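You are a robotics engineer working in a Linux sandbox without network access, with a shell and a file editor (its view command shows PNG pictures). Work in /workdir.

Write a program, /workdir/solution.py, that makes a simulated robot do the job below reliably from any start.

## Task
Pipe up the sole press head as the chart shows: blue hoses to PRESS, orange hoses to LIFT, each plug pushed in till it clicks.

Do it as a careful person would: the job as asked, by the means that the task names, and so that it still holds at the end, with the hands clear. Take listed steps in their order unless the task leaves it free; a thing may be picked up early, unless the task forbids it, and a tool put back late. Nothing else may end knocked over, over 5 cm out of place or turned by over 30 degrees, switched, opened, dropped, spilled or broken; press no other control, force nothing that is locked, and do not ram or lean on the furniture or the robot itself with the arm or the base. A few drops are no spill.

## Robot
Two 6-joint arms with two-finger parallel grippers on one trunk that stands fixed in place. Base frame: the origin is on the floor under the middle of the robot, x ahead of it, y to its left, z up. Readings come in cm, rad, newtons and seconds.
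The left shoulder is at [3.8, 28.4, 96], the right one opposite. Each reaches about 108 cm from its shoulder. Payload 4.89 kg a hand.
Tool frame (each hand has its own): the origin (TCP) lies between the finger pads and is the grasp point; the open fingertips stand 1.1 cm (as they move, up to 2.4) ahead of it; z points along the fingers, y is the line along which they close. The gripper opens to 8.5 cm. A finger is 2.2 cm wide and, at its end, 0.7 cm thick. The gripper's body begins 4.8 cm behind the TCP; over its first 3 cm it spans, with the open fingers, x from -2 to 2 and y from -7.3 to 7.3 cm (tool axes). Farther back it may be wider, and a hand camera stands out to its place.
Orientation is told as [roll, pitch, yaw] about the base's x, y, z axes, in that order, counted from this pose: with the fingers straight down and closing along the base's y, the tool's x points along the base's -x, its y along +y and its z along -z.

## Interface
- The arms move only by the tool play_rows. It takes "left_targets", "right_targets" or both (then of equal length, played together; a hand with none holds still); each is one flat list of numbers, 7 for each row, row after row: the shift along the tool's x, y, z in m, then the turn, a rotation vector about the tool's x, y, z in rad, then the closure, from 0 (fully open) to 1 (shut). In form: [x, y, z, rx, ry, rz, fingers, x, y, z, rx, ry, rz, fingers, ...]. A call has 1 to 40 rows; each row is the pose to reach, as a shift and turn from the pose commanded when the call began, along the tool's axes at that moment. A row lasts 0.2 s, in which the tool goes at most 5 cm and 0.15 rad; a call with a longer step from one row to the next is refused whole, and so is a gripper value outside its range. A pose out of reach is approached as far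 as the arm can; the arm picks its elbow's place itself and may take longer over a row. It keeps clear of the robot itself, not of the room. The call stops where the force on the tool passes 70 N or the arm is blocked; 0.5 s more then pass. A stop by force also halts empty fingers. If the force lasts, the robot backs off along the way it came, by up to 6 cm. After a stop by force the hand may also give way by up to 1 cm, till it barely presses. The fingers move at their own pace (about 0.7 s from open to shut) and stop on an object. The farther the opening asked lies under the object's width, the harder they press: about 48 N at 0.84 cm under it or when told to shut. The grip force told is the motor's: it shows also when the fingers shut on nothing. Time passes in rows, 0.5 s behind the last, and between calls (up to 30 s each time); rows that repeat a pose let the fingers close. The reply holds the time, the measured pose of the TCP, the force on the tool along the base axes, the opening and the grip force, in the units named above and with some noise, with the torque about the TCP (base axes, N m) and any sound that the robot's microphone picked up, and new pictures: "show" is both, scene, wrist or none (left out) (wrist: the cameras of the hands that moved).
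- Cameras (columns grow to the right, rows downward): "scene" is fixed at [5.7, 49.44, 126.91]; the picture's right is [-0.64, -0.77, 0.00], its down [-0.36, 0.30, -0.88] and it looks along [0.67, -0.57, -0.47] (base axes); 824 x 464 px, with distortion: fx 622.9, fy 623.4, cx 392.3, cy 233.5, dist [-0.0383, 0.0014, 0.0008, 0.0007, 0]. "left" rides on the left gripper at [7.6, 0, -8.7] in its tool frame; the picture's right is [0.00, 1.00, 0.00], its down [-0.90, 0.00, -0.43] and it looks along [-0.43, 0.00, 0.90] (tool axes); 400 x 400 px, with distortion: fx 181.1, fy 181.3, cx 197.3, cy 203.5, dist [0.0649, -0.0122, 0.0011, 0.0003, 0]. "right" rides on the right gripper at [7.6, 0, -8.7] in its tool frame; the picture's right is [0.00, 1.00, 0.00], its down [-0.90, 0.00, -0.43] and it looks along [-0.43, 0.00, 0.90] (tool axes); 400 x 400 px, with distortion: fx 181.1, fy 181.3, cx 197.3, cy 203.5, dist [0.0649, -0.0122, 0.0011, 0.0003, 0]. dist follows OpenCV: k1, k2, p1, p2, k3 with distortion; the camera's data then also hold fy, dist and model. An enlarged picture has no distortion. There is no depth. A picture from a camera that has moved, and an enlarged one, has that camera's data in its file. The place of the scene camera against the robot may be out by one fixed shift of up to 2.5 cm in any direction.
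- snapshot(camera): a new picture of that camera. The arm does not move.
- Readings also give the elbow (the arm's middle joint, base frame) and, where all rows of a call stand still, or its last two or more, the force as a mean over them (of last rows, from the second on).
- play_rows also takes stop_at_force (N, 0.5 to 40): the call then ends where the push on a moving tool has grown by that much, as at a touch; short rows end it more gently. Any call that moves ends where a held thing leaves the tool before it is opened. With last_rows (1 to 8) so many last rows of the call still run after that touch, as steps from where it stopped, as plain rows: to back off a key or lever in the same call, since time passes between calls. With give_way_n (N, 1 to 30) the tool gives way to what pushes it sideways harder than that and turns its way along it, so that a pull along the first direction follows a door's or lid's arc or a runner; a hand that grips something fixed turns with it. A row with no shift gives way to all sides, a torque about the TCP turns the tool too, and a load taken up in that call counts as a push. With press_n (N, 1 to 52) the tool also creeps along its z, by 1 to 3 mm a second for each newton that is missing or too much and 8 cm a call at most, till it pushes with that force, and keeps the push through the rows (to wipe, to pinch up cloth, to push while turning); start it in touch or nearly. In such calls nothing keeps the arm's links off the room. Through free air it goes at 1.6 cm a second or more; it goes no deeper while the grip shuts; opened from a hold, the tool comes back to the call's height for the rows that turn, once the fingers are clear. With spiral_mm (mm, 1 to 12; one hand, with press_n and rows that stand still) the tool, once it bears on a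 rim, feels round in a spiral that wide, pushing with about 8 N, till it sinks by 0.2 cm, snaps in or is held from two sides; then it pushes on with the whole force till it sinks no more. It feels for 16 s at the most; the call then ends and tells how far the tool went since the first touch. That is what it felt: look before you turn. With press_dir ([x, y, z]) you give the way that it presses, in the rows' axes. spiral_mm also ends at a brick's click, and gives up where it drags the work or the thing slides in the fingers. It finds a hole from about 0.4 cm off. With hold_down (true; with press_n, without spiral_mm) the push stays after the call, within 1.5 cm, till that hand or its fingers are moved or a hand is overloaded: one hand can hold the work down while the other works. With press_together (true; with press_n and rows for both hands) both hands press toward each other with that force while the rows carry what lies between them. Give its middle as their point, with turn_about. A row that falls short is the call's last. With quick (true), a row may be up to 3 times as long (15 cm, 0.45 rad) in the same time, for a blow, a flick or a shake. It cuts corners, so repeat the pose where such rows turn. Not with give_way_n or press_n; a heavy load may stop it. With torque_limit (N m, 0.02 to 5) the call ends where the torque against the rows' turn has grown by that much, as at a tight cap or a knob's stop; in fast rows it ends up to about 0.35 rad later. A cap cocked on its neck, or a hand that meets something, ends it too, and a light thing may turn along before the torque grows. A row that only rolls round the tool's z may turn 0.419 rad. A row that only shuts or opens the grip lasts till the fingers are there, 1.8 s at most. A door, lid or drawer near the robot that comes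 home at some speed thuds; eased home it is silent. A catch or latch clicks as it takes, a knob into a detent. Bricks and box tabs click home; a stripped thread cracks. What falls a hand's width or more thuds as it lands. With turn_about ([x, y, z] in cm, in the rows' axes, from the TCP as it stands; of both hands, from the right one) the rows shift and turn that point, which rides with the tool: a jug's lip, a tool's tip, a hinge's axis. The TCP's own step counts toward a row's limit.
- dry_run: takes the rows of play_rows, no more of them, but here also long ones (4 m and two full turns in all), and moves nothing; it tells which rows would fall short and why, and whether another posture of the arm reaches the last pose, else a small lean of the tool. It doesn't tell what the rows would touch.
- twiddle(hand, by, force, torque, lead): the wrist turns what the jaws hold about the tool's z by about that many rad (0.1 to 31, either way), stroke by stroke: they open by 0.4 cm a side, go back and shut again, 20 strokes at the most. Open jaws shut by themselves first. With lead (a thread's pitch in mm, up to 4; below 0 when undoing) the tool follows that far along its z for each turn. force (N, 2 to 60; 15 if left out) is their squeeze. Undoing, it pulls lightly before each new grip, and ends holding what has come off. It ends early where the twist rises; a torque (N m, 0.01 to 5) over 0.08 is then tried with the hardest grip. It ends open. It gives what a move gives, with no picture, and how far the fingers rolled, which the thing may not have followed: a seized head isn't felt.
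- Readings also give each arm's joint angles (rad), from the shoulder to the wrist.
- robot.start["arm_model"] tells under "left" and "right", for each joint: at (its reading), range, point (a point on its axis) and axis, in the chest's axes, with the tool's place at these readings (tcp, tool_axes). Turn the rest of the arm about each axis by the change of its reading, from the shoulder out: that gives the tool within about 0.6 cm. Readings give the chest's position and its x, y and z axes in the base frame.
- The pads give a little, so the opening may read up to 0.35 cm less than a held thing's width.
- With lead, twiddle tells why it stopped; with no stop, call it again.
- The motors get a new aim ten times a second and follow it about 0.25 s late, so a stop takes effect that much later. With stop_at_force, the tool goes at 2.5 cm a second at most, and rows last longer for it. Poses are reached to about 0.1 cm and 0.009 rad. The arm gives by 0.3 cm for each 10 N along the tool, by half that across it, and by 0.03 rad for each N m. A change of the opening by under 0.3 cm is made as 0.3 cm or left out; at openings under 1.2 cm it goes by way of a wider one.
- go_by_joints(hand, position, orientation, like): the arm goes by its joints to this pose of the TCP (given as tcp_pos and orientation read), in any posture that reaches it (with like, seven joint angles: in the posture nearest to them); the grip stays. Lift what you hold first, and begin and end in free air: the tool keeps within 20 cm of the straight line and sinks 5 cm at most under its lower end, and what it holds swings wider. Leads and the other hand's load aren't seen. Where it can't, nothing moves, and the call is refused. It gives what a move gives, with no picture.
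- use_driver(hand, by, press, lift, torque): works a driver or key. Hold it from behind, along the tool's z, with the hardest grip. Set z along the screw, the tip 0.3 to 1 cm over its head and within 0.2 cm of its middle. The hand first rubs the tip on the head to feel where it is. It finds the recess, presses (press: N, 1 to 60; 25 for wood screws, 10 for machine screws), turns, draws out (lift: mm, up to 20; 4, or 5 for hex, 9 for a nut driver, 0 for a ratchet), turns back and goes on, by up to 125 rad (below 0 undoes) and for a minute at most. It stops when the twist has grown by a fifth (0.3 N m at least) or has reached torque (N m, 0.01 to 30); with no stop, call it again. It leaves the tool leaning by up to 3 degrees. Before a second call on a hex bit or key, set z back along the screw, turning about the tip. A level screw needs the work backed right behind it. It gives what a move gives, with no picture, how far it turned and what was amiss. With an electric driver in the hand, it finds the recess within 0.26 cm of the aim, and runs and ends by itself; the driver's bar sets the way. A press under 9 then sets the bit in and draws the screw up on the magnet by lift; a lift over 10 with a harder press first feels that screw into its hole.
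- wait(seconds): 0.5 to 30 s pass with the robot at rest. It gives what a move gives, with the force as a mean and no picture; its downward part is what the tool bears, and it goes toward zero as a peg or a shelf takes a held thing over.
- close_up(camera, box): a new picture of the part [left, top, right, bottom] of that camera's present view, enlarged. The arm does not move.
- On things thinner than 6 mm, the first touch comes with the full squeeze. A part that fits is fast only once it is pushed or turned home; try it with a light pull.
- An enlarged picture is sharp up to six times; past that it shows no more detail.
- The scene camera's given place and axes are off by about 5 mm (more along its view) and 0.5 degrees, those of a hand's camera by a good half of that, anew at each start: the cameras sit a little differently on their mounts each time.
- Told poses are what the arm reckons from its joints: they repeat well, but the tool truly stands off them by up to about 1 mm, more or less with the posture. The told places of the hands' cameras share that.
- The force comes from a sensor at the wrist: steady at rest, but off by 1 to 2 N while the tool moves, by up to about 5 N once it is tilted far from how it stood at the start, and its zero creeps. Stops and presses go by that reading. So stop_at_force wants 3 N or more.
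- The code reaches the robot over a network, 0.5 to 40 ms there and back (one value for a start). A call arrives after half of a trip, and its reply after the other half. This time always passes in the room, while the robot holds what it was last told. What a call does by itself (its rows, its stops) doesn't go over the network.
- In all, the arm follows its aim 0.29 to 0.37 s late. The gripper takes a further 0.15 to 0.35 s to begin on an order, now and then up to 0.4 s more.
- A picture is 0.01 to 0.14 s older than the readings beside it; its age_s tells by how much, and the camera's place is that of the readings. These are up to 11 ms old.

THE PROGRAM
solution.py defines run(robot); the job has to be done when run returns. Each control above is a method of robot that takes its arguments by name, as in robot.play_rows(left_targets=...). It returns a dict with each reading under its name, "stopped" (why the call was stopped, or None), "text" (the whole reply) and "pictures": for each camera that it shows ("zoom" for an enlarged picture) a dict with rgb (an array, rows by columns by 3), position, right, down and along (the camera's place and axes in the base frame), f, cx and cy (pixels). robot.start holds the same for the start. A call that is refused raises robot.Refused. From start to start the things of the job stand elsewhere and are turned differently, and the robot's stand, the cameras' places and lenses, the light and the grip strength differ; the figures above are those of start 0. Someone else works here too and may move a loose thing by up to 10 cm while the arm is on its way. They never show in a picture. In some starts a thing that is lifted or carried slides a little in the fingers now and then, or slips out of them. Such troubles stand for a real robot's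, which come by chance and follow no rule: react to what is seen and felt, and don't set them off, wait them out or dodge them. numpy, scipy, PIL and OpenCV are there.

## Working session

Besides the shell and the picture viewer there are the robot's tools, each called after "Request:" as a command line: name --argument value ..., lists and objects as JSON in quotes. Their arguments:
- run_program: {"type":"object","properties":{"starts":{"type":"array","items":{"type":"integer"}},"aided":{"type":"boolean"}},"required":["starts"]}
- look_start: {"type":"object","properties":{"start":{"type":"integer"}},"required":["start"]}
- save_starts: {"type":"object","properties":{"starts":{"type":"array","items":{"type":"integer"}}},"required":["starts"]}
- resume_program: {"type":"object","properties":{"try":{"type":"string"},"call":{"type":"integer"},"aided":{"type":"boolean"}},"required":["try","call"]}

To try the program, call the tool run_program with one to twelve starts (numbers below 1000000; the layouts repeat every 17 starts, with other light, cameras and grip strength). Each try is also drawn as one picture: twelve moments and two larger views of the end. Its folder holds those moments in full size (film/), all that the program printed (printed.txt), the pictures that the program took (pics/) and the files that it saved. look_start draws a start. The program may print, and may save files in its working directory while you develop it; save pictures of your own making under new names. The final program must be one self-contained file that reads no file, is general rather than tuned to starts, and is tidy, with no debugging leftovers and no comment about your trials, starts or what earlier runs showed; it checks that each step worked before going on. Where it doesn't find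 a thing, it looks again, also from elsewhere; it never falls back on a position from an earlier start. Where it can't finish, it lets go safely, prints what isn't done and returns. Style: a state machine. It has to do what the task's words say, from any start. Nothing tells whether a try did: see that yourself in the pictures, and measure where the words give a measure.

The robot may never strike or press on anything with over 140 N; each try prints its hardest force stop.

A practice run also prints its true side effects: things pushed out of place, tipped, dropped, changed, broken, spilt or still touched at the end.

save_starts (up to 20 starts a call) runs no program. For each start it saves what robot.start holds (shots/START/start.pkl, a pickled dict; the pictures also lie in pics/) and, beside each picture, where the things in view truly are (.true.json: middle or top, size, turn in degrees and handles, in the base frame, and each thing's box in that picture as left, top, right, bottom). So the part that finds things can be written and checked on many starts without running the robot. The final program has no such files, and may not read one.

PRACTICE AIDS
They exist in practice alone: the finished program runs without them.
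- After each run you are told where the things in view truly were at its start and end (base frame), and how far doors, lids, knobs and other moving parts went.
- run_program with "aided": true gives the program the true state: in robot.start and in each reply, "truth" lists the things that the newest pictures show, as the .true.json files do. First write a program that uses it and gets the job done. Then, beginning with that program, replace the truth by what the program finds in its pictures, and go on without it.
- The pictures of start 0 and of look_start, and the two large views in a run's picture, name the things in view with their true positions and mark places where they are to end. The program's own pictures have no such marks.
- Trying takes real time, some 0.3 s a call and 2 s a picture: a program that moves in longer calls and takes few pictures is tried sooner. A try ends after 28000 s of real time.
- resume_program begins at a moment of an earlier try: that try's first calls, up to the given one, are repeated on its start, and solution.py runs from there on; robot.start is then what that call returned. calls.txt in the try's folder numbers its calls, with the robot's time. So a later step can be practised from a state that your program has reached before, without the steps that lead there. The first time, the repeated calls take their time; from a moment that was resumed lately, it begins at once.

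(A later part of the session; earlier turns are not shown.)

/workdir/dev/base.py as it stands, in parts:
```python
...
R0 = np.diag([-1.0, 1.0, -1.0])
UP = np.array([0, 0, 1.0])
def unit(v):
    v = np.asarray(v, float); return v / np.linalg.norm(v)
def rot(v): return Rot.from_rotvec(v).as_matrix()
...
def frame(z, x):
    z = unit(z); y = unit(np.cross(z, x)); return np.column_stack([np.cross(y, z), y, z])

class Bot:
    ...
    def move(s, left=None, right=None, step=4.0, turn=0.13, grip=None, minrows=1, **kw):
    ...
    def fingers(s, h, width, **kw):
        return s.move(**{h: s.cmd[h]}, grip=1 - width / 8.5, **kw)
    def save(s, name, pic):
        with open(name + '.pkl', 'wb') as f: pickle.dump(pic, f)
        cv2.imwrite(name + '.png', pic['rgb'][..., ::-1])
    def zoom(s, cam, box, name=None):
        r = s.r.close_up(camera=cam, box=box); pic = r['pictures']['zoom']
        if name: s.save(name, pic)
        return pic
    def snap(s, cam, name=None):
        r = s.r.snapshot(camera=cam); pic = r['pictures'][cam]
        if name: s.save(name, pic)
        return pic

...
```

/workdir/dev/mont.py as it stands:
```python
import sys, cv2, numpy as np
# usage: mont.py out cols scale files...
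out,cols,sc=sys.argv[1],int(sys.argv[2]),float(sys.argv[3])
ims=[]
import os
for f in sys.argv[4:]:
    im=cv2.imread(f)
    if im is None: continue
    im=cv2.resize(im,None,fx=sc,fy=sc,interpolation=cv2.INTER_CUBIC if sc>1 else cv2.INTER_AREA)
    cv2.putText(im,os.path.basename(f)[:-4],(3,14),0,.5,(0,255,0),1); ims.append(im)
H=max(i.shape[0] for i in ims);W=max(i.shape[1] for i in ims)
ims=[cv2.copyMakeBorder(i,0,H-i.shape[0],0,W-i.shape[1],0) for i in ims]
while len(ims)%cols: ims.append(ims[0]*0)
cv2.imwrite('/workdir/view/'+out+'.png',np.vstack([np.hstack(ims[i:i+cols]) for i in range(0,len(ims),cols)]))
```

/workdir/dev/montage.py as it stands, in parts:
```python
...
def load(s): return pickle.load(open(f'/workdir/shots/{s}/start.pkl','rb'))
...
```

View /workdir/view/m.png

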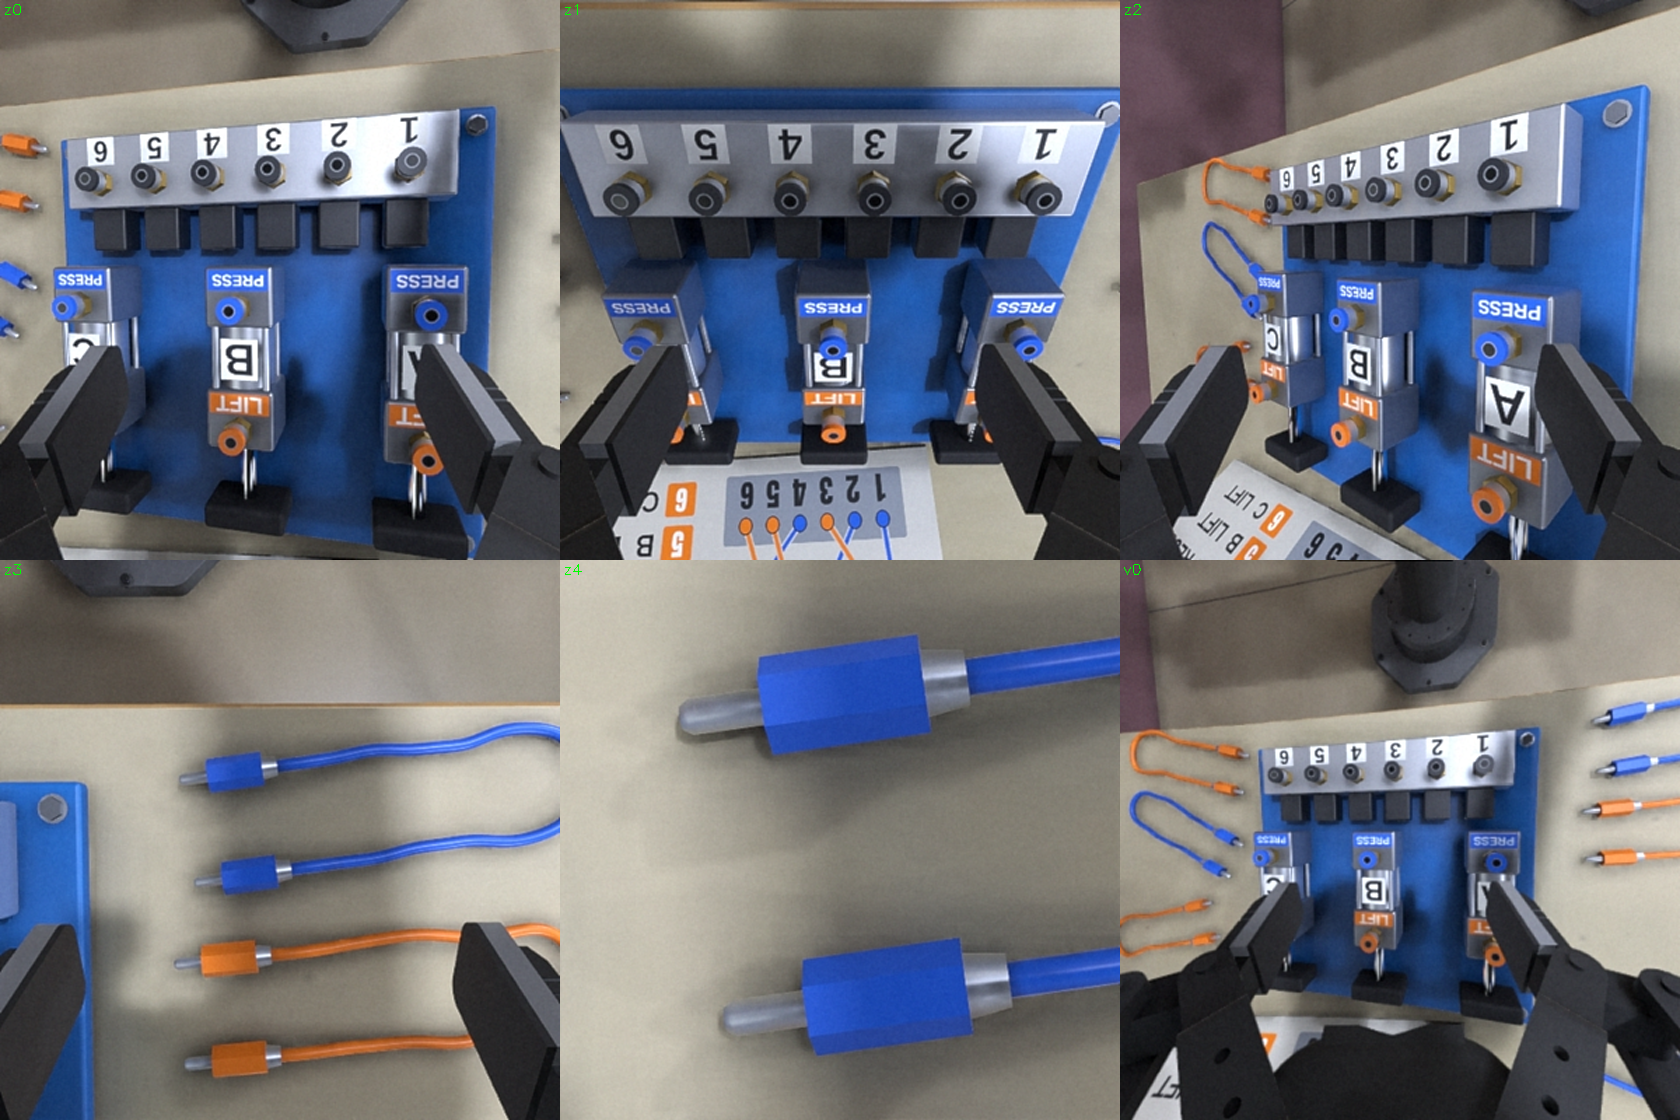

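```bash
cd /workdir; cat > dev/geo.py <<'E'
import pickle, numpy as np
def ray(p,u,v):
    d=p['along']+p['right']*(u-p['cx'])/p['f']+p['down']*(v-p['cy'])/p.get('fy',p['f']); return d/np.linalg.norm(d)
def tri(obs):
    A=np.zeros((3,3));b=np.zeros(3)
    for p,u,v in obs:
        d=ray(p,u,v);M=np.eye(3)-np.outer(d,d);A+=M;b+=M@p['position']
    x=np.linalg.solve(A,b)
    return x,[round(float(np.linalg.norm(np.cross(x-p['position'],ray(p,u,v)))),2) for p,u,v in obs]
def onz(p,u,v,z):
    d=ray(p,u,v); return p['position']+d*(z-p['position'][2])/d[2]
def L(f): return pickle.load(open(f,'rb'))
E
cd dev; python3 -c "
from geo import *
z=[L(f'../runs/002_start0/z{i}.pkl') for i in range(5)]
def T(n,*pts):
    obs=[(z[i],(p[0]-560*i+.5)/1.4-.5,(p[1]+.5)/1.4-.5) for i,p in enumerate(pts) if p]
    x,e=tri(obs);print(n,np.round(x,2),e)
T(1,(411,163),(1043,201),(1493,176))
T(2,(337,167),(959,201),(1429,185))
T(3,(268,170),(875,201),(1377,191))
T(4,(204,173),(790,201),(1335,196))
T(5,(143,176),(706,201),(1300,201))
T(6,(87,179),(621,201),(1271,205))
T('AP',(432,315),(1030,350),(1489,350))
T('BP',(228,311),(833,349),(1337,320))
T('CP',(63,307),(636,349),(1248,304))
T('AL',(428,461),None,(1486,507))
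T('BL',(230,443),(834,435),(1339,435))
T('plate corner',(495,107),None,(1648,87))
T('bolt',(477,124),(1108,113),(1617,113))
T('manif front top',(459,110),None,(1566,103))
T('manif back top',(456,193),(1070,216),(1563,206))
T('cylB front',(207,268),(797,293),(1338,279))
T('cylB front',(272,267),(868,293),(1378,279))
for u,v in[(679,720),(763,711),(924,686),(968,677),(759,657),(772,754),(918,635),(930,730)]: print(np.round(onz(z[4],(u-560)/1.4,(v-560)/1.4,74.7),2))
print(onz(z[3],100,(706-560)/1.4,74))
"
cat > e2.py <<'E'
def run(robot):
    b = Bot(robot)
    a=math.radians(45)
    c=np.array([68.6,24.2,74.7]); u=unit([0.14,-1,0])
    c=c-u*0.7
    R=frame(u*math.sin(a)-UP*math.cos(a), u*math.cos(a)+UP*math.sin(a))
    b.move(left=(c-R[:,2]*15,R),grip=1-3.5/8.5)
    b.move(left=(c-R[:,2]*5,R)); b.zoom('left',[120,150,280,310],'a0')
    r=b.move(left=(c+UP*0.6,R),step=1.0); b.zoom('left',[120,150,280,310],'a1'); print(r['text'])
    r=b.fingers('left',0); b.zoom('left',[120,150,280,310],'a2'); print(r['text'])
    for i,h in enumerate([4,10,20,32]):
        r=b.move(left=(c+UP*h,R),step=2.0); b.snap('scene',f's{i}')
    b.zoom('left',[120,150,280,310],'a3')
    R2=rot(np.cross(u,-UP)*math.pi/2)@R
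    r=b.move(left=(c+UP*32,R2),step=2.0); b.snap('scene',f's4'); print(r['text'])
    r=b.move(left=(c+UP*15,R2),step=2.0); b.snap('scene',f's5')
    b.zoom('left',[120,150,280,310],'a4'); b.snap('left','a5')
E
cat base.py e2.py > ../solution.py
```

```text
1 [68.06 10.98 79.87] [0.01, 0.02, 0.01]
2 [68.08  6.58 79.82] [0.04, 0.03, 0.03]
3 [68.06  2.15 79.9 ] [0.04, 0.03, 0.03]
4 [68.05 -2.28 79.95] [0.02, 0.03, 0.03]
5 [68.07 -6.69 80.05] [0.05, 0.04, 0.03]
6 [ 68.09 -11.11  80.08] [0.03, 0.05, 0.04]
AP [77.06 12.07 81.67] [0.04, 0.07, 0.09]
BP [77.08 -0.09 81.65] [0.06, 0.1, 0.05]
CP [ 77.02 -12.08  81.93] [0.09, 0.19, 0.2]
AL [85.68 12.09 81.71] [0.01, 0.01]
BL [ 8.570e+01 -4.000e-02  8.165e+01] [0.09, 0.13, 0.05]
plate corner [63.45 17.03 74.69] [0.07, 0.07]
bolt [64.64 15.75 75.15] [0.08, 0.06, 0.02]
manif front top [64.48 14.02 77.95] [0.01, 0.01]
manif back top [69.72 14.   77.85] [0.08, 0.12, 0.06]
cylB front [74.37 -2.33 79.59] [0.06, 0.13, 0.09]
cylB front [74.23  2.17 79.66] [0.18, 0.08, 0.13]
[63.53 21.45 74.7 ]
[63.39 22.84 74.7 ]
[62.97 25.51 74.7 ]
[62.83 26.24 74.7 ]
[62.5  22.78 74.7 ]
[64.1  22.99 74.7 ]
[62.14 25.41 74.7 ]
[63.7  25.61 74.7 ]
[59.7639743  19.40743096 74.        ]
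```

Request:
run_program --starts '[0]'

```text
start 0: the program ran to its end; ended at 22 s after 22 calls; force stops 0; side effects: air blue1 b is still touched; picture: runs/003_start0/film.png
truly, at the start (base frame, cm): blue air hose middle [64.7, 34.2, 74.4]; blue hose plug middle [63.7, 23.6, 74.7], turned -111.0 degrees; blue hose plug middle [68.6, 24.2, 74.7], turned -36.0 degrees; blue air hose middle [73.5, -32.6, 74.4]; blue hose plug middle [75.9, -22.3, 74.7], turned -147.0 degrees; blue hose plug middle [80.4, -24.5, 74.7], turned -70.0 degrees; orange air hose middle [74.2, 33.8, 74.4]; orange hose plug middle [72.7, 23.2, 74.7], turned -39.0 degrees; orange hose plug middle [77.7, 23.7, 74.7], turned -59.0 degrees; blue air hose middle [100.9, 31.3, 74.4]; blue hose plug middle [95.2, 22.3, 74.7], turned -138.0 degrees; blue hose plug middle [99.9, 20.7, 74.7], turned -63.0 degrees; orange air hose middle [64.3, -31.3, 74.4]; orange hose plug middle [64.2, -20.6, 74.7], turned -60.0 degrees; orange hose plug middle [69.1, -21.8, 74.7], turned -85.0 degrees; orange air hose middle [90.2, -37.3, 74.4]
truly, at the end (base frame, cm): blue air hose middle [62.7, 33.3, 90.1]; blue hose plug middle [62.5, 31.9, 76.0], turned -147.0 degrees; blue hose plug middle [68.3, 26.7, 88.6], turned -82.0 degrees; blue air hose middle [73.5, -32.6, 74.4]; blue hose plug middle [75.9, -22.3, 74.7], turned -147.0 degrees; blue hose plug middle [80.4, -24.5, 74.7], turned -70.0 degrees; orange air hose middle [74.2, 33.8, 74.4]; orange hose plug middle [72.7, 23.2, 74.7], turned -39.0 degrees; orange hose plug middle [77.7, 23.7, 74.7], turned -59.0 degrees; blue air hose middle [100.9, 31.3, 74.4]; blue hose plug middle [95.2, 22.3, 74.7], turned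 -138.0 degrees; blue hose plug middle [99.9, 20.7, 74.7], turned -63.0 degrees; orange air hose middle [64.3, -31.3, 74.4]; orange hose plug middle [64.2, -20.6, 74.7], turned -60.0 degrees; orange hose plug middle [69.1, -21.8, 74.7], turned -85.0 degrees; orange air hose middle [90.2, -37.3, 74.4]
 left None [68.59 25.54 76.41] [68.5  24.89 75.3 ]
t: 7.5
left_tcp_pos: [68.59, 25.54, 76.41]
left_orientation: [-0.002, 0.785, 1.705]
left_wrist_force: [-4.5, 12.5, 26.3]
left_torque: [0.02, 0.56, -0.28]
left_gripper_width: 3.33
left_grasp_force: 4.2
left_joint angles: [-0.232, 0.726, 0.0, 1.861, 2.491, 0.789, 1.433]
left_elbow: [33.58, 47.79, 127.8]
right_tcp_pos: [53.71, -25.29, 101.56]
right_orientation: [0.0, -0.002, 0.0]
right_wrist_force: [0.3, -0.5, -0.2]
right_torque: [0.06, 0.04, 0.01]
right_gripper_width: 8.5
right_grasp_force: 0.0
right_joint angles: [0.068, 0.04, 0.0, 1.861, 1.902, 1.571, 0.07]
right_elbow: [7.7, -41.22, 138.5]
left joints allow a turn about the tool's z of: [4.363, -1.571]
chest position: [-0.08, 0.01, 96.01]
chest axes: [[1.0, 0.0, 0.0008], [0.0, 1.0, -0.0001], [-0.0008, 0.0001, 1.0]]
t: 9.4
left_tcp_pos: [68.54, 25.34, 76.48]
left_orientation: [-0.002, 0.794, 1.705]
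left_wrist_force: [-5.0, 6.3, 28.6]
left_mean force: [-5.25, 8.8, 28.24]
left_torque: [-0.19, 0.58, -0.32]
left_gripper_width: 1.61
left_grasp_force: 47.9
left_joint angles: [-0.232, 0.728, 0.0, 1.862, 2.492, 0.782, 1.433]
left_elbow: [33.7, 47.81, 127.8]
right_tcp_pos: [53.7, -25.29, 101.56]
right_orientation: [0.0, -0.002, 0.0]
right_wrist_force: [0.0, -0.4, -0.1]
right_mean force: [0.03, -0.55, -0.2]
right_torque: [0.05, 0.0, 0.03]
right_gripper_width: 8.5
right_grasp_force: 0.2
right_joint angles: [0.07, 0.04, 0.0, 1.861, 1.902, 1.571, 0.07]
right_elbow: [7.7, -41.22, 138.5]
left joints allow a turn about the tool's z of: [4.363, -1.571]
chest position: [-0.09, -0.01, 96.01]
chest axes: [[1.0, 0.0, 0.0009], [0.0, 1.0, 0.0001], [-0.0009, -0.0001, 1.0]]
  short left None [68.41 24.24 77.56] [68.5  24.89 78.7 ]
t: 19.6
left_tcp_pos: [68.48, 24.93, 106.76]
left_orientation: [-0.002, -0.789, 1.705]
left_wrist_force: [-3.5, 1.4, -1.0]
left_torque: [-0.06, -0.4, -0.35]
left_gripper_width: 1.61
left_grasp_force: 47.7
left_joint angles: [0.3, 0.592, 0.0, 1.072, 1.262, 2.271, 2.154]
left_elbow: [28.43, 34.31, 131.31]
right_tcp_pos: [53.8, -25.29, 101.51]
right_orientation: [0.0, -0.002, 0.0]
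right_wrist_force: [-0.1, 0.4, 0.3]
right_torque: [-0.06, -0.01, 0.01]
right_gripper_width: 8.5
right_grasp_force: 0.0
right_joint angles: [0.07, 0.04, 0.0, 1.861, 1.902, 1.571, 0.07]
right_elbow: [7.7, -41.22, 138.5]
left joints allow a turn about the tool's z of: [5.061, -0.873]
chest position: [-0.01, 0.01, 96.01]
chest axes: [[1.0, 0.0, 0.0], [0.0, 1.0, 0.0], [0.0, 0.0, 1.0]]
```

```bash
cd /workdir/runs/003_start0; python3 ../../dev/mont.py m 3 0.66 s0.png s1.png s2.png s3.png s4.png s5.png; python3 ../../dev/mont.py m2 6 0.7 a0.png a1.png a2.png a3.png a4.png a5.png; cd ../../view; python3 -c "
import cv2,numpy as np
a=cv2.imread('m.png');b=cv2.imread('m2.png');b=cv2.resize(b,(a.shape[1],int(b.shape[0]*a.shape[1]/b.shape[1])));cv2.imwrite('m.png',np.vstack([a,b]))"
```

```text
(no output)
```

View /workdir/view/m.png

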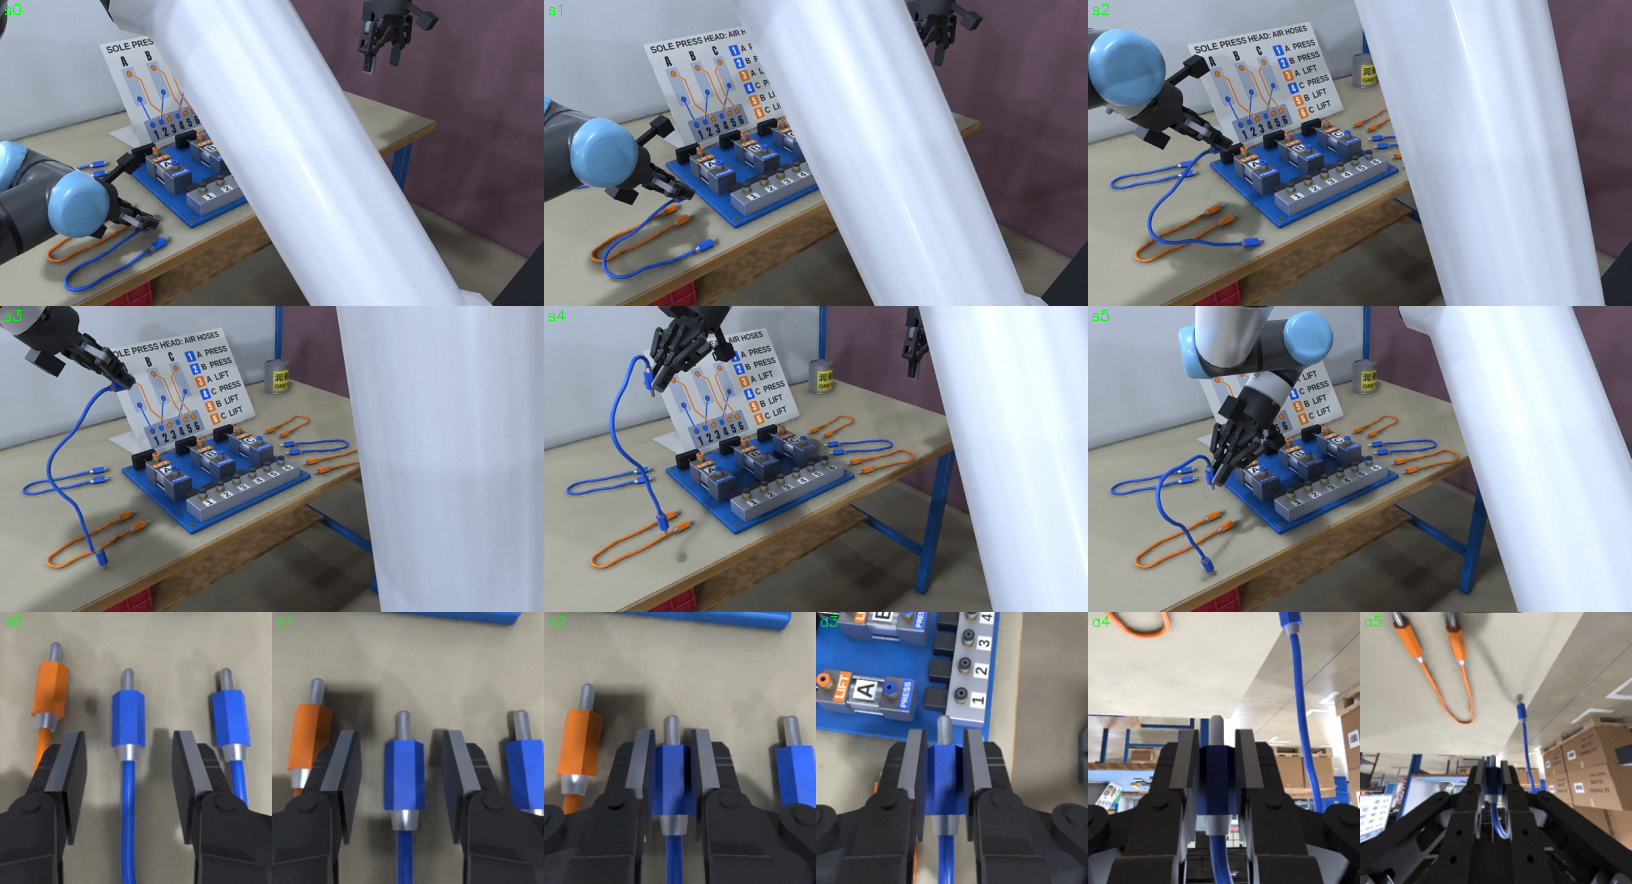

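```bash
cd /workdir/dev; cat > kin.py <<'E'
class Arm:
    """Closed-form kinematics of one arm, elbow up, from the robot's arm model."""

    def __init__(self, model, chest):
        p = np.array(model['point']) + chest
        self.side = -np.sign(p[0][1])
        self.base = p[0]
        self.upper = np.linalg.norm(np.cross(p[3] - p[1], model['axis'][1]))
        self.fore = np.linalg.norm(np.cross(p[4] - p[3], model['axis'][1]))
        self.offset = abs((p[5] - p[0]) @ model['axis'][1])
        self.link = np.linalg.norm(p[6] - p[5])
        self.hand = np.linalg.norm(np.array(model['tcp']) + chest - p[6])
        self.range = np.array(model['range'])

    def solve(self, pos, R):
        w3 = pos - self.hand * R[:, 2]
        d = w3 - self.base
        r = math.hypot(d[0], d[1])
        if r < self.offset + 5:
            return None
        psi = math.atan2(d[1], d[0]) - self.side * math.asin(self.offset / r)
        e = np.array([math.cos(psi), math.sin(psi), 0])
        lat = np.array([-e[1], e[0], 0])
        g = np.cross(R[:, 2], lat)
        bend = np.linalg.norm(g)
        g = g / bend
        w2 = w3 - self.link * g
        a, b = (w2 - self.base) @ e, w2[2] - self.base[2]
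        span = math.hypot(a, b)
        slack = self.upper + self.fore - span
        if slack <= 0:
            return dict(slack=slack)
        q4 = math.acos((span ** 2 - self.upper ** 2 - self.fore ** 2) / (2 * self.upper * self.fore))
        q2 = math.atan2(a, b) - math.atan2(self.fore * math.sin(q4), self.upper + self.fore * math.cos(q4))
        q5 = q2 + q4 + math.pi / 2 - math.atan2(g @ e, g[2])
        q6 = math.acos(self.side * R[:, 2] @ lat)
        q7 = self.side * math.atan2(R[:, 1] @ g, -R[:, 0] @ g)
        elbow = self.base + self.upper * (math.sin(q2) * e + math.cos(q2) * UP)
        return dict(slack=slack, q=np.array([self.side * psi, q2, 0, q4, q5, q6, q7]), elbow=elbow,
                    w1=w2 - self.side * self.offset * lat, w2=w2, w3=w3)
E
cat base.py kin.py > /tmp/t.py; cat >> /tmp/t.py <<'E'
d=pickle.load(open('/workdir/shots/0/start.pkl','rb'))
A={h:Arm(d['arm_model'][h],np.array(d['chest position'])) for h in('left','right')}
print(vars(A['left']))
def t(h,p,o,q):
    s=A[h].solve(np.array(p),Rot.from_euler('xyz',o).as_matrix()@R0); print(np.round(s['q'],3),q,s['slack'])
t('left',[59.85,19.83,108.62],[0,0,0],d['left_joint angles'])
t('right',[53.79, -25.26, 101.52],[0,0,0],d['right_joint angles'])
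t('left',[68.48, 24.93, 106.76],[-0.002, -0.789, 1.705],[0.3, 0.592, 0.0, 1.072, 1.262, 2.271, 2.154])
t('left',[68.59, 25.54, 76.41],[-0.002, 0.785, 1.705],[-0.232, 0.726, 0.0, 1.861, 2.491, 0.789, 1.433])
t('left',[77.87, 5.72, 95.31],[-0.225, 0.365, -0.084],[0.218, 1.066, 0.0, 0.401, 1.134, 1.3, 0.129])
E
python3 /tmp/t.py
```

```text
{'side': np.float64(-1.0), 'base': array([ 5.98, 42.01, 96.  ]), 'upper': np.float64(42.499501142952255), 'fore': np.float64(39.198341654036334), 'offset': np.float64(13.398723999999996), 'link': np.float64(14.144939024258814), 'hand': np.float64(14.200003521126312), 'range': array([[-2.96706,  2.96706],
       [-1.65806,  1.95477],
       [ 0.     ,  0.     ],
       [ 0.03491,  2.86234],
       [-1.15192,  4.76475],
       [-2.96706,  2.96706],
       [-3.05433,  3.05433]])}
[0.159 0.152 0.    1.817 1.969 1.571 0.159] [0.159, 0.185, 0.0, 1.513, 1.698, 1.571, 0.159] 31.399923639632163
[0.069 0.064 0.    2.123 2.188 1.571 0.069] [0.07, 0.042, 0.0, 1.861, 1.902, 1.571, 0.07] 41.77406118580687
[0.207 0.431 0.    1.488 1.596 2.304 2.036] [0.3, 0.592, 0.0, 1.072, 1.262, 2.271, 2.154] 21.54306357719497
[-0.113  0.881  0.     1.917  2.823  0.786  1.603] [-0.232, 0.726, 0.0, 1.861, 2.491, 0.789, 1.433] 34.67784574427019
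[0.25  0.853 0.    1.007 1.536 1.289 0.162] [0.218, 1.066, 0.0, 0.401, 1.134, 1.3, 0.129] 10.129052050024242
```

```bash
cd /workdir/dev; python3 - <<'E'
s=open('kin.py').read()
s=s.replace("self.link = np.linalg.norm(p[6] - p[5])","self.link = abs((p[6] - p[5]) @ model['axis'][5])")
s=s.replace("self.hand = np.linalg.norm(np.array(model['tcp']) + chest - p[6])","self.hand = abs((np.array(model['tcp']) + chest - p[5]) @ model['axis'][6])")
open('kin.py','w').write(s)
t=open('/tmp/t.py').read(); t=t[t.index("d=pickle.load"):]
open('/tmp/t.py','w').write(open('base.py').read()+s+t)
E
python3 /tmp/t.py | tail -5
cat > e3.py <<'E'
def tilted(heading, tilt):
    """fingers point along heading (deg), tilt from vertical; camera under"""
    h=np.array([math.cos(math.radians(heading)),math.sin(math.radians(heading)),0]); t=math.radians(tilt)
    return frame(h*math.sin(t)-UP*math.cos(t), -h*math.cos(t)-UP*math.sin(t))
def run(robot):
    b = Bot(robot)
    c=np.array([68.6,24.2,74.7]); u=unit([0.14,-1,0])
    c=c-u*0.2
    R=frame(-UP,-u)
    b.move(left=(c+UP*15,R),grip=1-3.2/8.5)
    b.move(left=(c+UP*3.5,R))
    r=b.move(left=(c+UP*1.0,R),step=0.5,stop_at_force=5); print(r['left_tcp_pos'],r['left_wrist_force'])
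    p=np.array(r['left_tcp_pos'])+UP*0.3
    b.move(left=(p,R))
    r=b.fingers('left',0); print(r['left_gripper_width'])
    b.move(left=(p+UP*30,R),step=3.0)
    b.snap('scene','s0')
    R2=rot([0,0,-math.pi/2])@R
    b.move(left=(np.array([73,27,122.]),R2),step=3.0)
    b.snap('scene','s1')
    Rt=tilted(48,35)
    tg=np.array([72,27,90.])
    b.move(right=(tg+[-18,-25,10],Rt))
    b.move(right=(tg+[-7,-8,3],Rt))
    b.snap('scene','s2'); b.snap('right','r0')
    b.move(left=(np.array([73,30,122.]),R2),step=3.0)
    for i in range(10):
        r=robot.close_up(camera='right',box=[100,100,300,300]); b.save(f'd{i}',r['pictures']['zoom'])
        r=robot.wait(seconds=0.5 if i<6 else 1.6); print(r['t'],[ (t['centre'],t['tilt']) for t in b.last.get('truth',[]) if 'plug' in t['name'] and t['centre'][2]>78])
    b.zoom('scene',[100,0,500,230],'s3')
E
cat base.py kin.py e3.py > ../solution.py
```

```text
[0.159 0.185 0.    1.513 1.698 1.571 0.159] [0.159, 0.185, 0.0, 1.513, 1.698, 1.571, 0.159] 22.231820991639587
[0.069 0.042 0.    1.86  1.902 1.571 0.069] [0.07, 0.042, 0.0, 1.861, 1.902, 1.571, 0.07] 32.77753182911901
[0.301 0.591 0.    1.071 1.263 2.271 2.152] [0.3, 0.592, 0.0, 1.072, 1.262, 2.271, 2.154] 11.412518482376314
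[-0.232  0.725  0.     1.862  2.493  0.79   1.435] [-0.232, 0.726, 0.0, 1.861, 2.491, 0.789, 1.433] 32.86402977432102
[0.218 1.067 0.    0.398 1.132 1.3   0.13 ] [0.218, 1.066, 0.0, 0.401, 1.134, 1.3, 0.129] 1.6097297472507819
```

Request:
run_program --starts '[0]'

```text
start 0: the program ran to its end; ended at 35 s after 35 calls; force stops 0; side effects: air blue1 b is still touched; picture: runs/004_start0/film.png
truly, at the start (base frame, cm): blue air hose middle [64.7, 34.2, 74.4]; blue hose plug middle [63.7, 23.6, 74.7], turned -111.0 degrees; blue hose plug middle [68.6, 24.2, 74.7], turned -36.0 degrees; blue air hose middle [73.5, -32.6, 74.4]; blue hose plug middle [75.9, -22.3, 74.7], turned -147.0 degrees; blue hose plug middle [80.4, -24.5, 74.7], turned -70.0 degrees; orange air hose middle [74.2, 33.8, 74.4]; orange hose plug middle [72.7, 23.2, 74.7], turned -39.0 degrees; orange hose plug middle [77.7, 23.7, 74.7], turned -59.0 degrees; blue air hose middle [100.9, 31.3, 74.4]; blue hose plug middle [95.2, 22.3, 74.7], turned -138.0 degrees; blue hose plug middle [99.9, 20.7, 74.7], turned -63.0 degrees; orange air hose middle [64.3, -31.3, 74.4]; orange hose plug middle [64.2, -20.6, 74.7], turned -60.0 degrees; orange hose plug middle [69.1, -21.8, 74.7], turned -85.0 degrees; orange air hose middle [90.2, -37.3, 74.4]
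truly, at the end (base frame, cm): blue air hose middle [80.7, 30.5, 106.8]; blue hose plug middle [80.2, 32.4, 89.0], turned 51.0 degrees; blue hose plug middle [72.6, 30.0, 120.0], turned 84.0 degrees; blue air hose middle [73.5, -32.6, 74.4]; blue hose plug middle [75.9, -22.3, 74.7], turned -147.0 degrees; blue hose plug middle [80.4, -24.5, 74.7], turned -70.0 degrees; orange air hose middle [74.2, 33.8, 74.4]; orange hose plug middle [72.7, 23.2, 74.7], turned -39.0 degrees; orange hose plug middle [77.7, 23.7, 74.7], turned -59.0 degrees; blue air hose middle [100.9, 31.3, 74.4]; blue hose plug middle [95.2, 22.3, 74.7], turned -138.0 degrees; blue hose plug middle [99.9, 20.7, 74.7], turned -63.0 degrees; orange air hose middle [64.3, -31.3, 74.4]; orange hose plug middle [64.2, -20.6, 74.7], turned -60.0 degrees; orange hose plug middle [69.1, -21.8, 74.7], turned -85.0 degrees; orange air hose middle [90.2, -37.3, 74.4]
  short left stopped in row 5 (left hand): the force on the tool changed by as much as was asked; the commanded pose now lies on the row's line, as far along as the tool got [68.65 24.46 76.34] [68.57 24.4  75.7 ]
[68.65, 24.46, 76.34] [-0.6, -0.1, 0.1]
1.61
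20.5 []
21.6 []
22.6 []
23.7 []
24.8 []
25.8 []
28.0 []
30.2 []
32.4 []
34.5 []
```

```bash
cd /workdir/runs/004_start0; python3 ../../dev/mont.py m 3 0.66 s0.png s1.png s2.png; python3 ../../dev/mont.py m2 6 0.7 r0.png d?.png; cat > /workdir/dev/vs.py <<'E'
import cv2,numpy as np,sys
ims=[cv2.imread(f'/workdir/view/{n}.png') for n in sys.argv[1:]];W=ims[0].shape[1]
cv2.imwrite('/workdir/view/m.png',np.vstack([cv2.resize(b,(W,int(b.shape[0]*W/b.shape[1])),interpolation=cv2.INTER_AREA) for b in ims]))
E
python3 /workdir/dev/vs.py m m2
```

```text
(no output)
```

View /workdir/view/m.png

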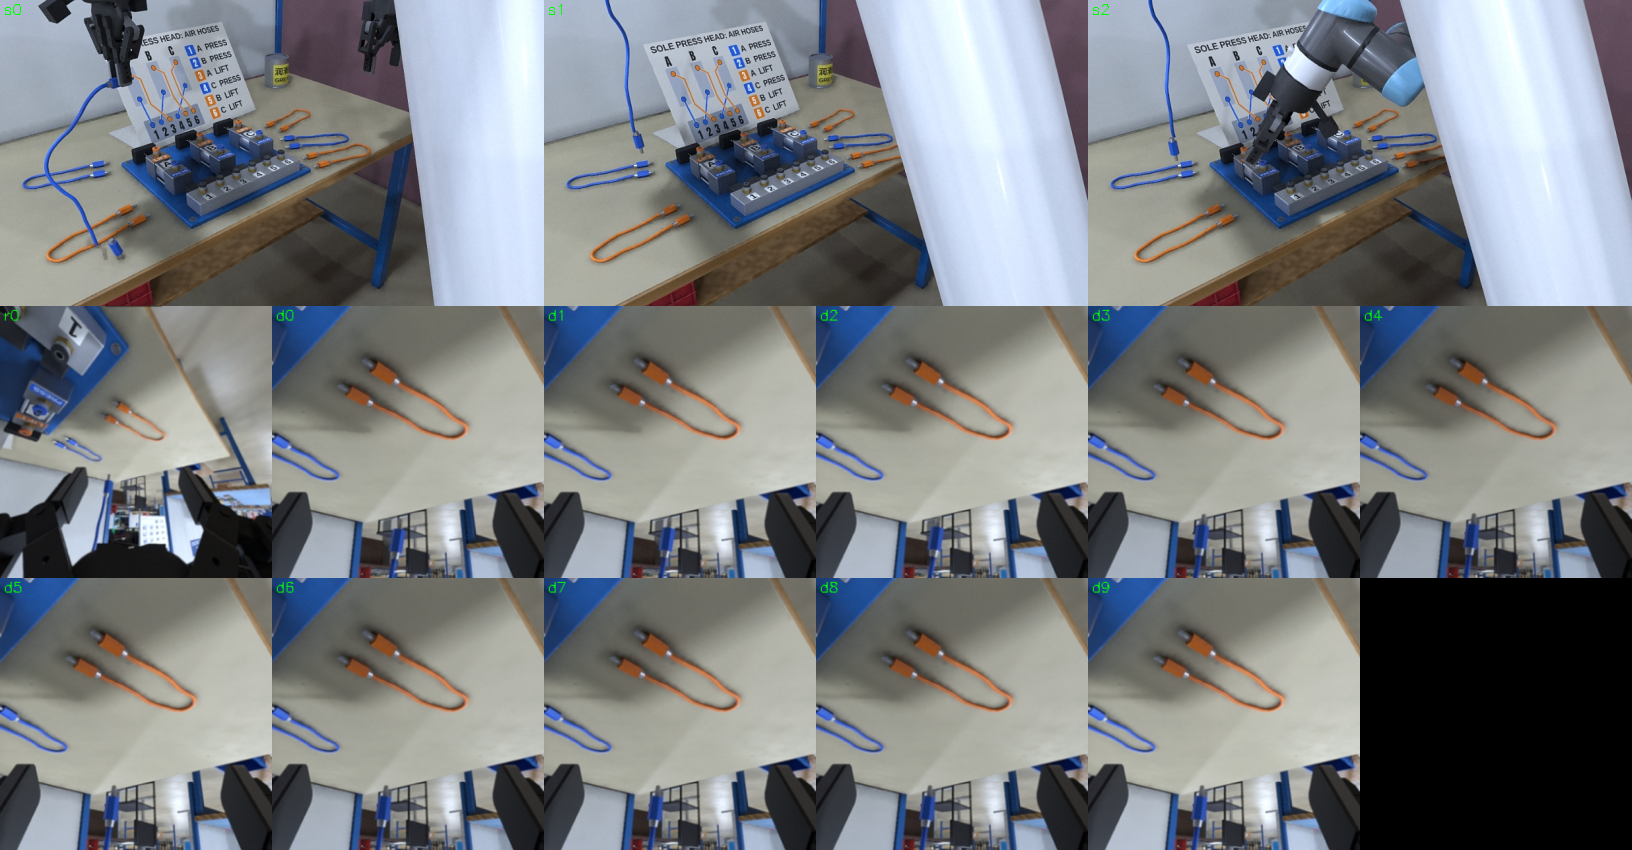

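```bash
cd /workdir/dev; head -16 ../runs/004_start0/calls.txt; cat > e4.py <<'E'
def run(robot):
    b = Bot(robot)
    b.grip['left']=1
    p,R=b.cmd['left']
    b.move(left=(p+[-3,3,-3],R),step=3)
    for i in range(40):
        r=robot.snapshot(camera='scene'); print(r['t'],[ (t['centre'],t['tilt']) for t in r.get('truth',[]) if 'plug' in t['name'] and 100>t['centre'][2]>78])
        time.sleep(0.25 if i%5<4 else 1.5)
E
cat base.py kin.py e4.py > ../solution.py
```

```text
1 3.1 s play_rows
2 4.3 s play_rows
3 6.0 s play_rows
4 6.9 s play_rows
5 8.3 s play_rows
6 11.0 s play_rows
7 11.0 s snapshot
8 14.3 s play_rows
9 14.3 s snapshot
10 16.6 s play_rows
11 18.5 s play_rows
12 18.5 s snapshot
13 18.6 s snapshot
14 19.4 s play_rows
15 19.4 s close_up
16 20.5 s wait
```

Request:
resume_program --try "runs/004_start0" --call 8 --aided true

```text
start 0: the program crashed; ended at 15 s after 2 calls; force stops 0; side effects: air blue1 b is still touched; picture: runs/005_start0/film.png
truly, at the start (base frame, cm): blue air hose middle [64.7, 34.2, 74.4]; blue hose plug middle [63.7, 23.6, 74.7], turned -111.0 degrees; blue hose plug middle [68.6, 24.2, 74.7], turned -36.0 degrees; blue air hose middle [73.5, -32.6, 74.4]; blue hose plug middle [75.9, -22.3, 74.7], turned -147.0 degrees; blue hose plug middle [80.4, -24.5, 74.7], turned -70.0 degrees; orange air hose middle [74.2, 33.8, 74.4]; orange hose plug middle [72.7, 23.2, 74.7], turned -39.0 degrees; orange hose plug middle [77.7, 23.7, 74.7], turned -59.0 degrees; blue air hose middle [100.9, 31.3, 74.4]; blue hose plug middle [95.2, 22.3, 74.7], turned -138.0 degrees; blue hose plug middle [99.9, 20.7, 74.7], turned -63.0 degrees; orange air hose middle [64.3, -31.3, 74.4]; orange hose plug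 middle [64.2, -20.6, 74.7], turned -60.0 degrees; orange hose plug middle [69.1, -21.8, 74.7], turned -85.0 degrees; orange air hose middle [90.2, -37.3, 74.4]
truly, at the end (base frame, cm): blue air hose middle [77.5, 30.3, 103.9]; blue hose plug middle [76.2, 31.9, 86.2], turned 51.0 degrees; blue hose plug middle [69.6, 30.0, 117.1], turned 94.0 degrees; blue air hose middle [73.5, -32.6, 74.4]; blue hose plug middle [75.9, -22.3, 74.7], turned -147.0 degrees; blue hose plug middle [80.4, -24.5, 74.7], turned -70.0 degrees; orange air hose middle [74.2, 33.8, 74.4]; orange hose plug middle [72.7, 23.2, 74.7], turned -39.0 degrees; orange hose plug middle [77.7, 23.7, 74.7], turned -59.0 degrees; blue air hose middle [100.9, 31.3, 74.4]; blue hose plug middle [95.2, 22.3, 74.7], turned -138.0 degrees; blue hose plug middle [99.9, 20.7, 74.7], turned -63.0 degrees; orange air hose middle [64.3, -31.3, 74.4]; orange hose plug middle [64.2, -20.6, 74.7], turned -60.0 degrees; orange hose plug middle [69.1, -21.8, 74.7], turned -85.0 degrees; orange air hose middle [90.2, -37.3, 74.4]
Traceback (most recent call last):
  File "solution.py", line 108, in run
    r=robot.snapshot(camera='scene'); print(r['t'],[ (t['centre'],t['tilt']) for t in r.get('truth',[]) if 'plug' in t['name'] and 100>t['centre'][2]>78])
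                                            ~^^^^^
KeyError: 't'
```

```bash
cd /workdir/dev; cat > e4.py <<'E'
def run(robot):
    b = Bot(robot)
    b.grip['left']=1
    p,R=b.cmd['left']
    r=b.move(left=(p+[-3,3,-3],R),step=3); t=r['t']
    for i in range(30):
        r=robot.snapshot(camera='scene')
        if i==0: print(list(r), r['text'])
        print(round(t,2),[ t['centre'] for t in r.get('truth',[]) if 'plug' in t['name'] and 100>t['centre'][2]>78])
        dt=0.25 if i%5<4 else 2.5
        time.sleep(dt); t+=dt
    print(robot.wait(seconds=0.5)['t'])
E
cat base.py kin.py e4.py > ../solution.py
```

```text
(no output)
```

Request:
resume_program --try "runs/004_start0" --call 8 --aided true

```text
start 0: the program ran to its end; ended at 39 s after 32 calls; force stops 0; side effects: air blue1 b is still touched; picture: runs/006_start0/film.png
truly, at the start (base frame, cm): blue air hose middle [64.7, 34.2, 74.4]; blue hose plug middle [63.7, 23.6, 74.7], turned -111.0 degrees; blue hose plug middle [68.6, 24.2, 74.7], turned -36.0 degrees; blue air hose middle [73.5, -32.6, 74.4]; blue hose plug middle [75.9, -22.3, 74.7], turned -147.0 degrees; blue hose plug middle [80.4, -24.5, 74.7], turned -70.0 degrees; orange air hose middle [74.2, 33.8, 74.4]; orange hose plug middle [72.7, 23.2, 74.7], turned -39.0 degrees; orange hose plug middle [77.7, 23.7, 74.7], turned -59.0 degrees; blue air hose middle [100.9, 31.3, 74.4]; blue hose plug middle [95.2, 22.3, 74.7], turned -138.0 degrees; blue hose plug middle [99.9, 20.7, 74.7], turned -63.0 degrees; orange air hose middle [64.3, -31.3, 74.4]; orange hose plug middle [64.2, -20.6, 74.7], turned -60.0 degrees; orange hose plug middle [69.1, -21.8, 74.7], turned -85.0 degrees; orange air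 hose middle [90.2, -37.3, 74.4]
truly, at the end (base frame, cm): blue air hose middle [77.7, 30.4, 103.9]; blue hose plug middle [77.2, 32.3, 86.1], turned 52.0 degrees; blue hose plug middle [69.6, 30.0, 117.1], turned 83.0 degrees; blue air hose middle [73.5, -32.6, 74.4]; blue hose plug middle [75.9, -22.3, 74.7], turned -147.0 degrees; blue hose plug middle [80.4, -24.5, 74.7], turned -70.0 degrees; orange air hose middle [74.2, 33.8, 74.4]; orange hose plug middle [72.7, 23.2, 74.7], turned -39.0 degrees; orange hose plug middle [77.7, 23.7, 74.7], turned -59.0 degrees; blue air hose middle [100.9, 31.3, 74.4]; blue hose plug middle [95.2, 22.3, 74.7], turned -138.0 degrees; blue hose plug middle [99.9, 20.7, 74.7], turned -63.0 degrees; orange air hose middle [64.3, -31.3, 74.4]; orange hose plug middle [64.2, -20.6, 74.7], turned -60.0 degrees; orange hose plug middle [69.1, -21.8, 74.7], turned -85.0 degrees; orange air hose middle [90.2, -37.3, 74.4]
['stopped', 'text', 'taken', 'truth', 'pictures'] taken
15.4 [[76.2, 31.8, 86.2]]
15.65 [[77.9, 33.0, 86.2]]
15.9 [[78.1, 32.6, 86.2]]
16.15 [[76.6, 31.6, 86.1]]
16.4 [[76.8, 32.2, 86.1]]
18.9 [[77.2, 32.3, 86.1]]
19.15 [[77.2, 32.3, 86.1]]
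19.4 [[77.2, 32.3, 86.1]]
19.65 [[77.2, 32.3, 86.1]]
19.9 [[77.2, 32.3, 86.1]]
22.4 [[77.2, 32.3, 86.1]]
22.65 [[77.2, 32.3, 86.1]]
22.9 [[77.2, 32.3, 86.1]]
23.15 [[77.2, 32.3, 86.1]]
23.4 [[77.2, 32.3, 86.1]]
25.9 [[77.2, 32.3, 86.1]]
26.15 [[77.2, 32.3, 86.1]]
26.4 [[77.2, 32.3, 86.1]]
26.65 [[77.2, 32.3, 86.1]]
26.9 [[77.2, 32.3, 86.1]]
29.4 [[77.2, 32.3, 86.1]]
29.65 [[77.2, 32.3, 86.1]]
29.9 [[77.2, 32.3, 86.1]]
30.15 [[77.2, 32.3, 86.1]]
30.4 [[77.2, 32.3, 86.1]]
32.9 [[77.2, 32.3, 86.1]]
33.15 [[77.2, 32.3, 86.1]]
33.4 [[77.2, 32.3, 86.1]]
33.65 [[77.2, 32.3, 86.1]]
33.9 [[77.2, 32.3, 86.1]]
38.6
```

```bash
cd /workdir/dev; python3 - <<'E'
import pickle,numpy as np,cv2
t=[]
for s in range(17):
    d=pickle.load(open(f'../shots/{s}/start.pkl','rb'))
    for h in('left','right'):
        p=d['pictures'][h]
        x=np.array([76,8 if h=='left' else -8,76])-p['position']
        u=int(p['cx']+p['f']*(x@p['right'])/(x@p['along']));v=int(p['cy']+p['f']*(x@p['down'])/(x@p['along']))
        u=np.clip(u,135,265);v=np.clip(v,75,325)
        im=p['rgb'][v-75:v+75,u-135:u+135].copy(); cv2.putText(im,f'{s}{h[0]}',(2,12),0,.45,(255,0,0),1); t.append(im)
    if s<6: print(s,[(round(p['f'],1),p['cx'],p['cy'],p['dist'][:2]) for p in d['pictures'].values()])
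while len(t)%6:t.append(t[0]*0)
cv2.imwrite('../view/m.png',np.vstack([np.hstack(t[i:i+6]) for i in range(0,len(t),6)])[...,::-1])
E
```

```text
0 [(622.9, 392.3, 233.5, array([-0.0383,  0.0014])), (181.1, 197.3, 203.5, array([ 0.0649, -0.0122])), (181.1, 197.3, 203.5, array([ 0.0649, -0.0122]))]
1 [(622.9, 392.3, 233.5, array([-0.0383,  0.0014])), (181.1, 197.3, 203.5, array([ 0.0649, -0.0122])), (181.1, 197.3, 203.5, array([ 0.0649, -0.0122]))]
2 [(622.9, 392.3, 233.5, array([-0.0383,  0.0014])), (181.1, 197.3, 203.5, array([ 0.0649, -0.0122])), (181.1, 197.3, 203.5, array([ 0.0649, -0.0122]))]
3 [(622.9, 392.3, 233.5, array([-0.0383,  0.0014])), (181.1, 197.3, 203.5, array([ 0.0649, -0.0122])), (181.1, 197.3, 203.5, array([ 0.0649, -0.0122]))]
4 [(622.9, 392.3, 233.5, array([-0.0383,  0.0014])), (181.1, 197.3, 203.5, array([ 0.0649, -0.0122])), (181.1, 197.3, 203.5, array([ 0.0649, -0.0122]))]
5 [(574.2, 392.3, 233.5, array([-0.0383,  0.0014])), (181.1, 197.3, 203.5, array([ 0.0649, -0.0122])), (181.1, 197.3, 203.5, array([ 0.0649, -0.0122]))]
```

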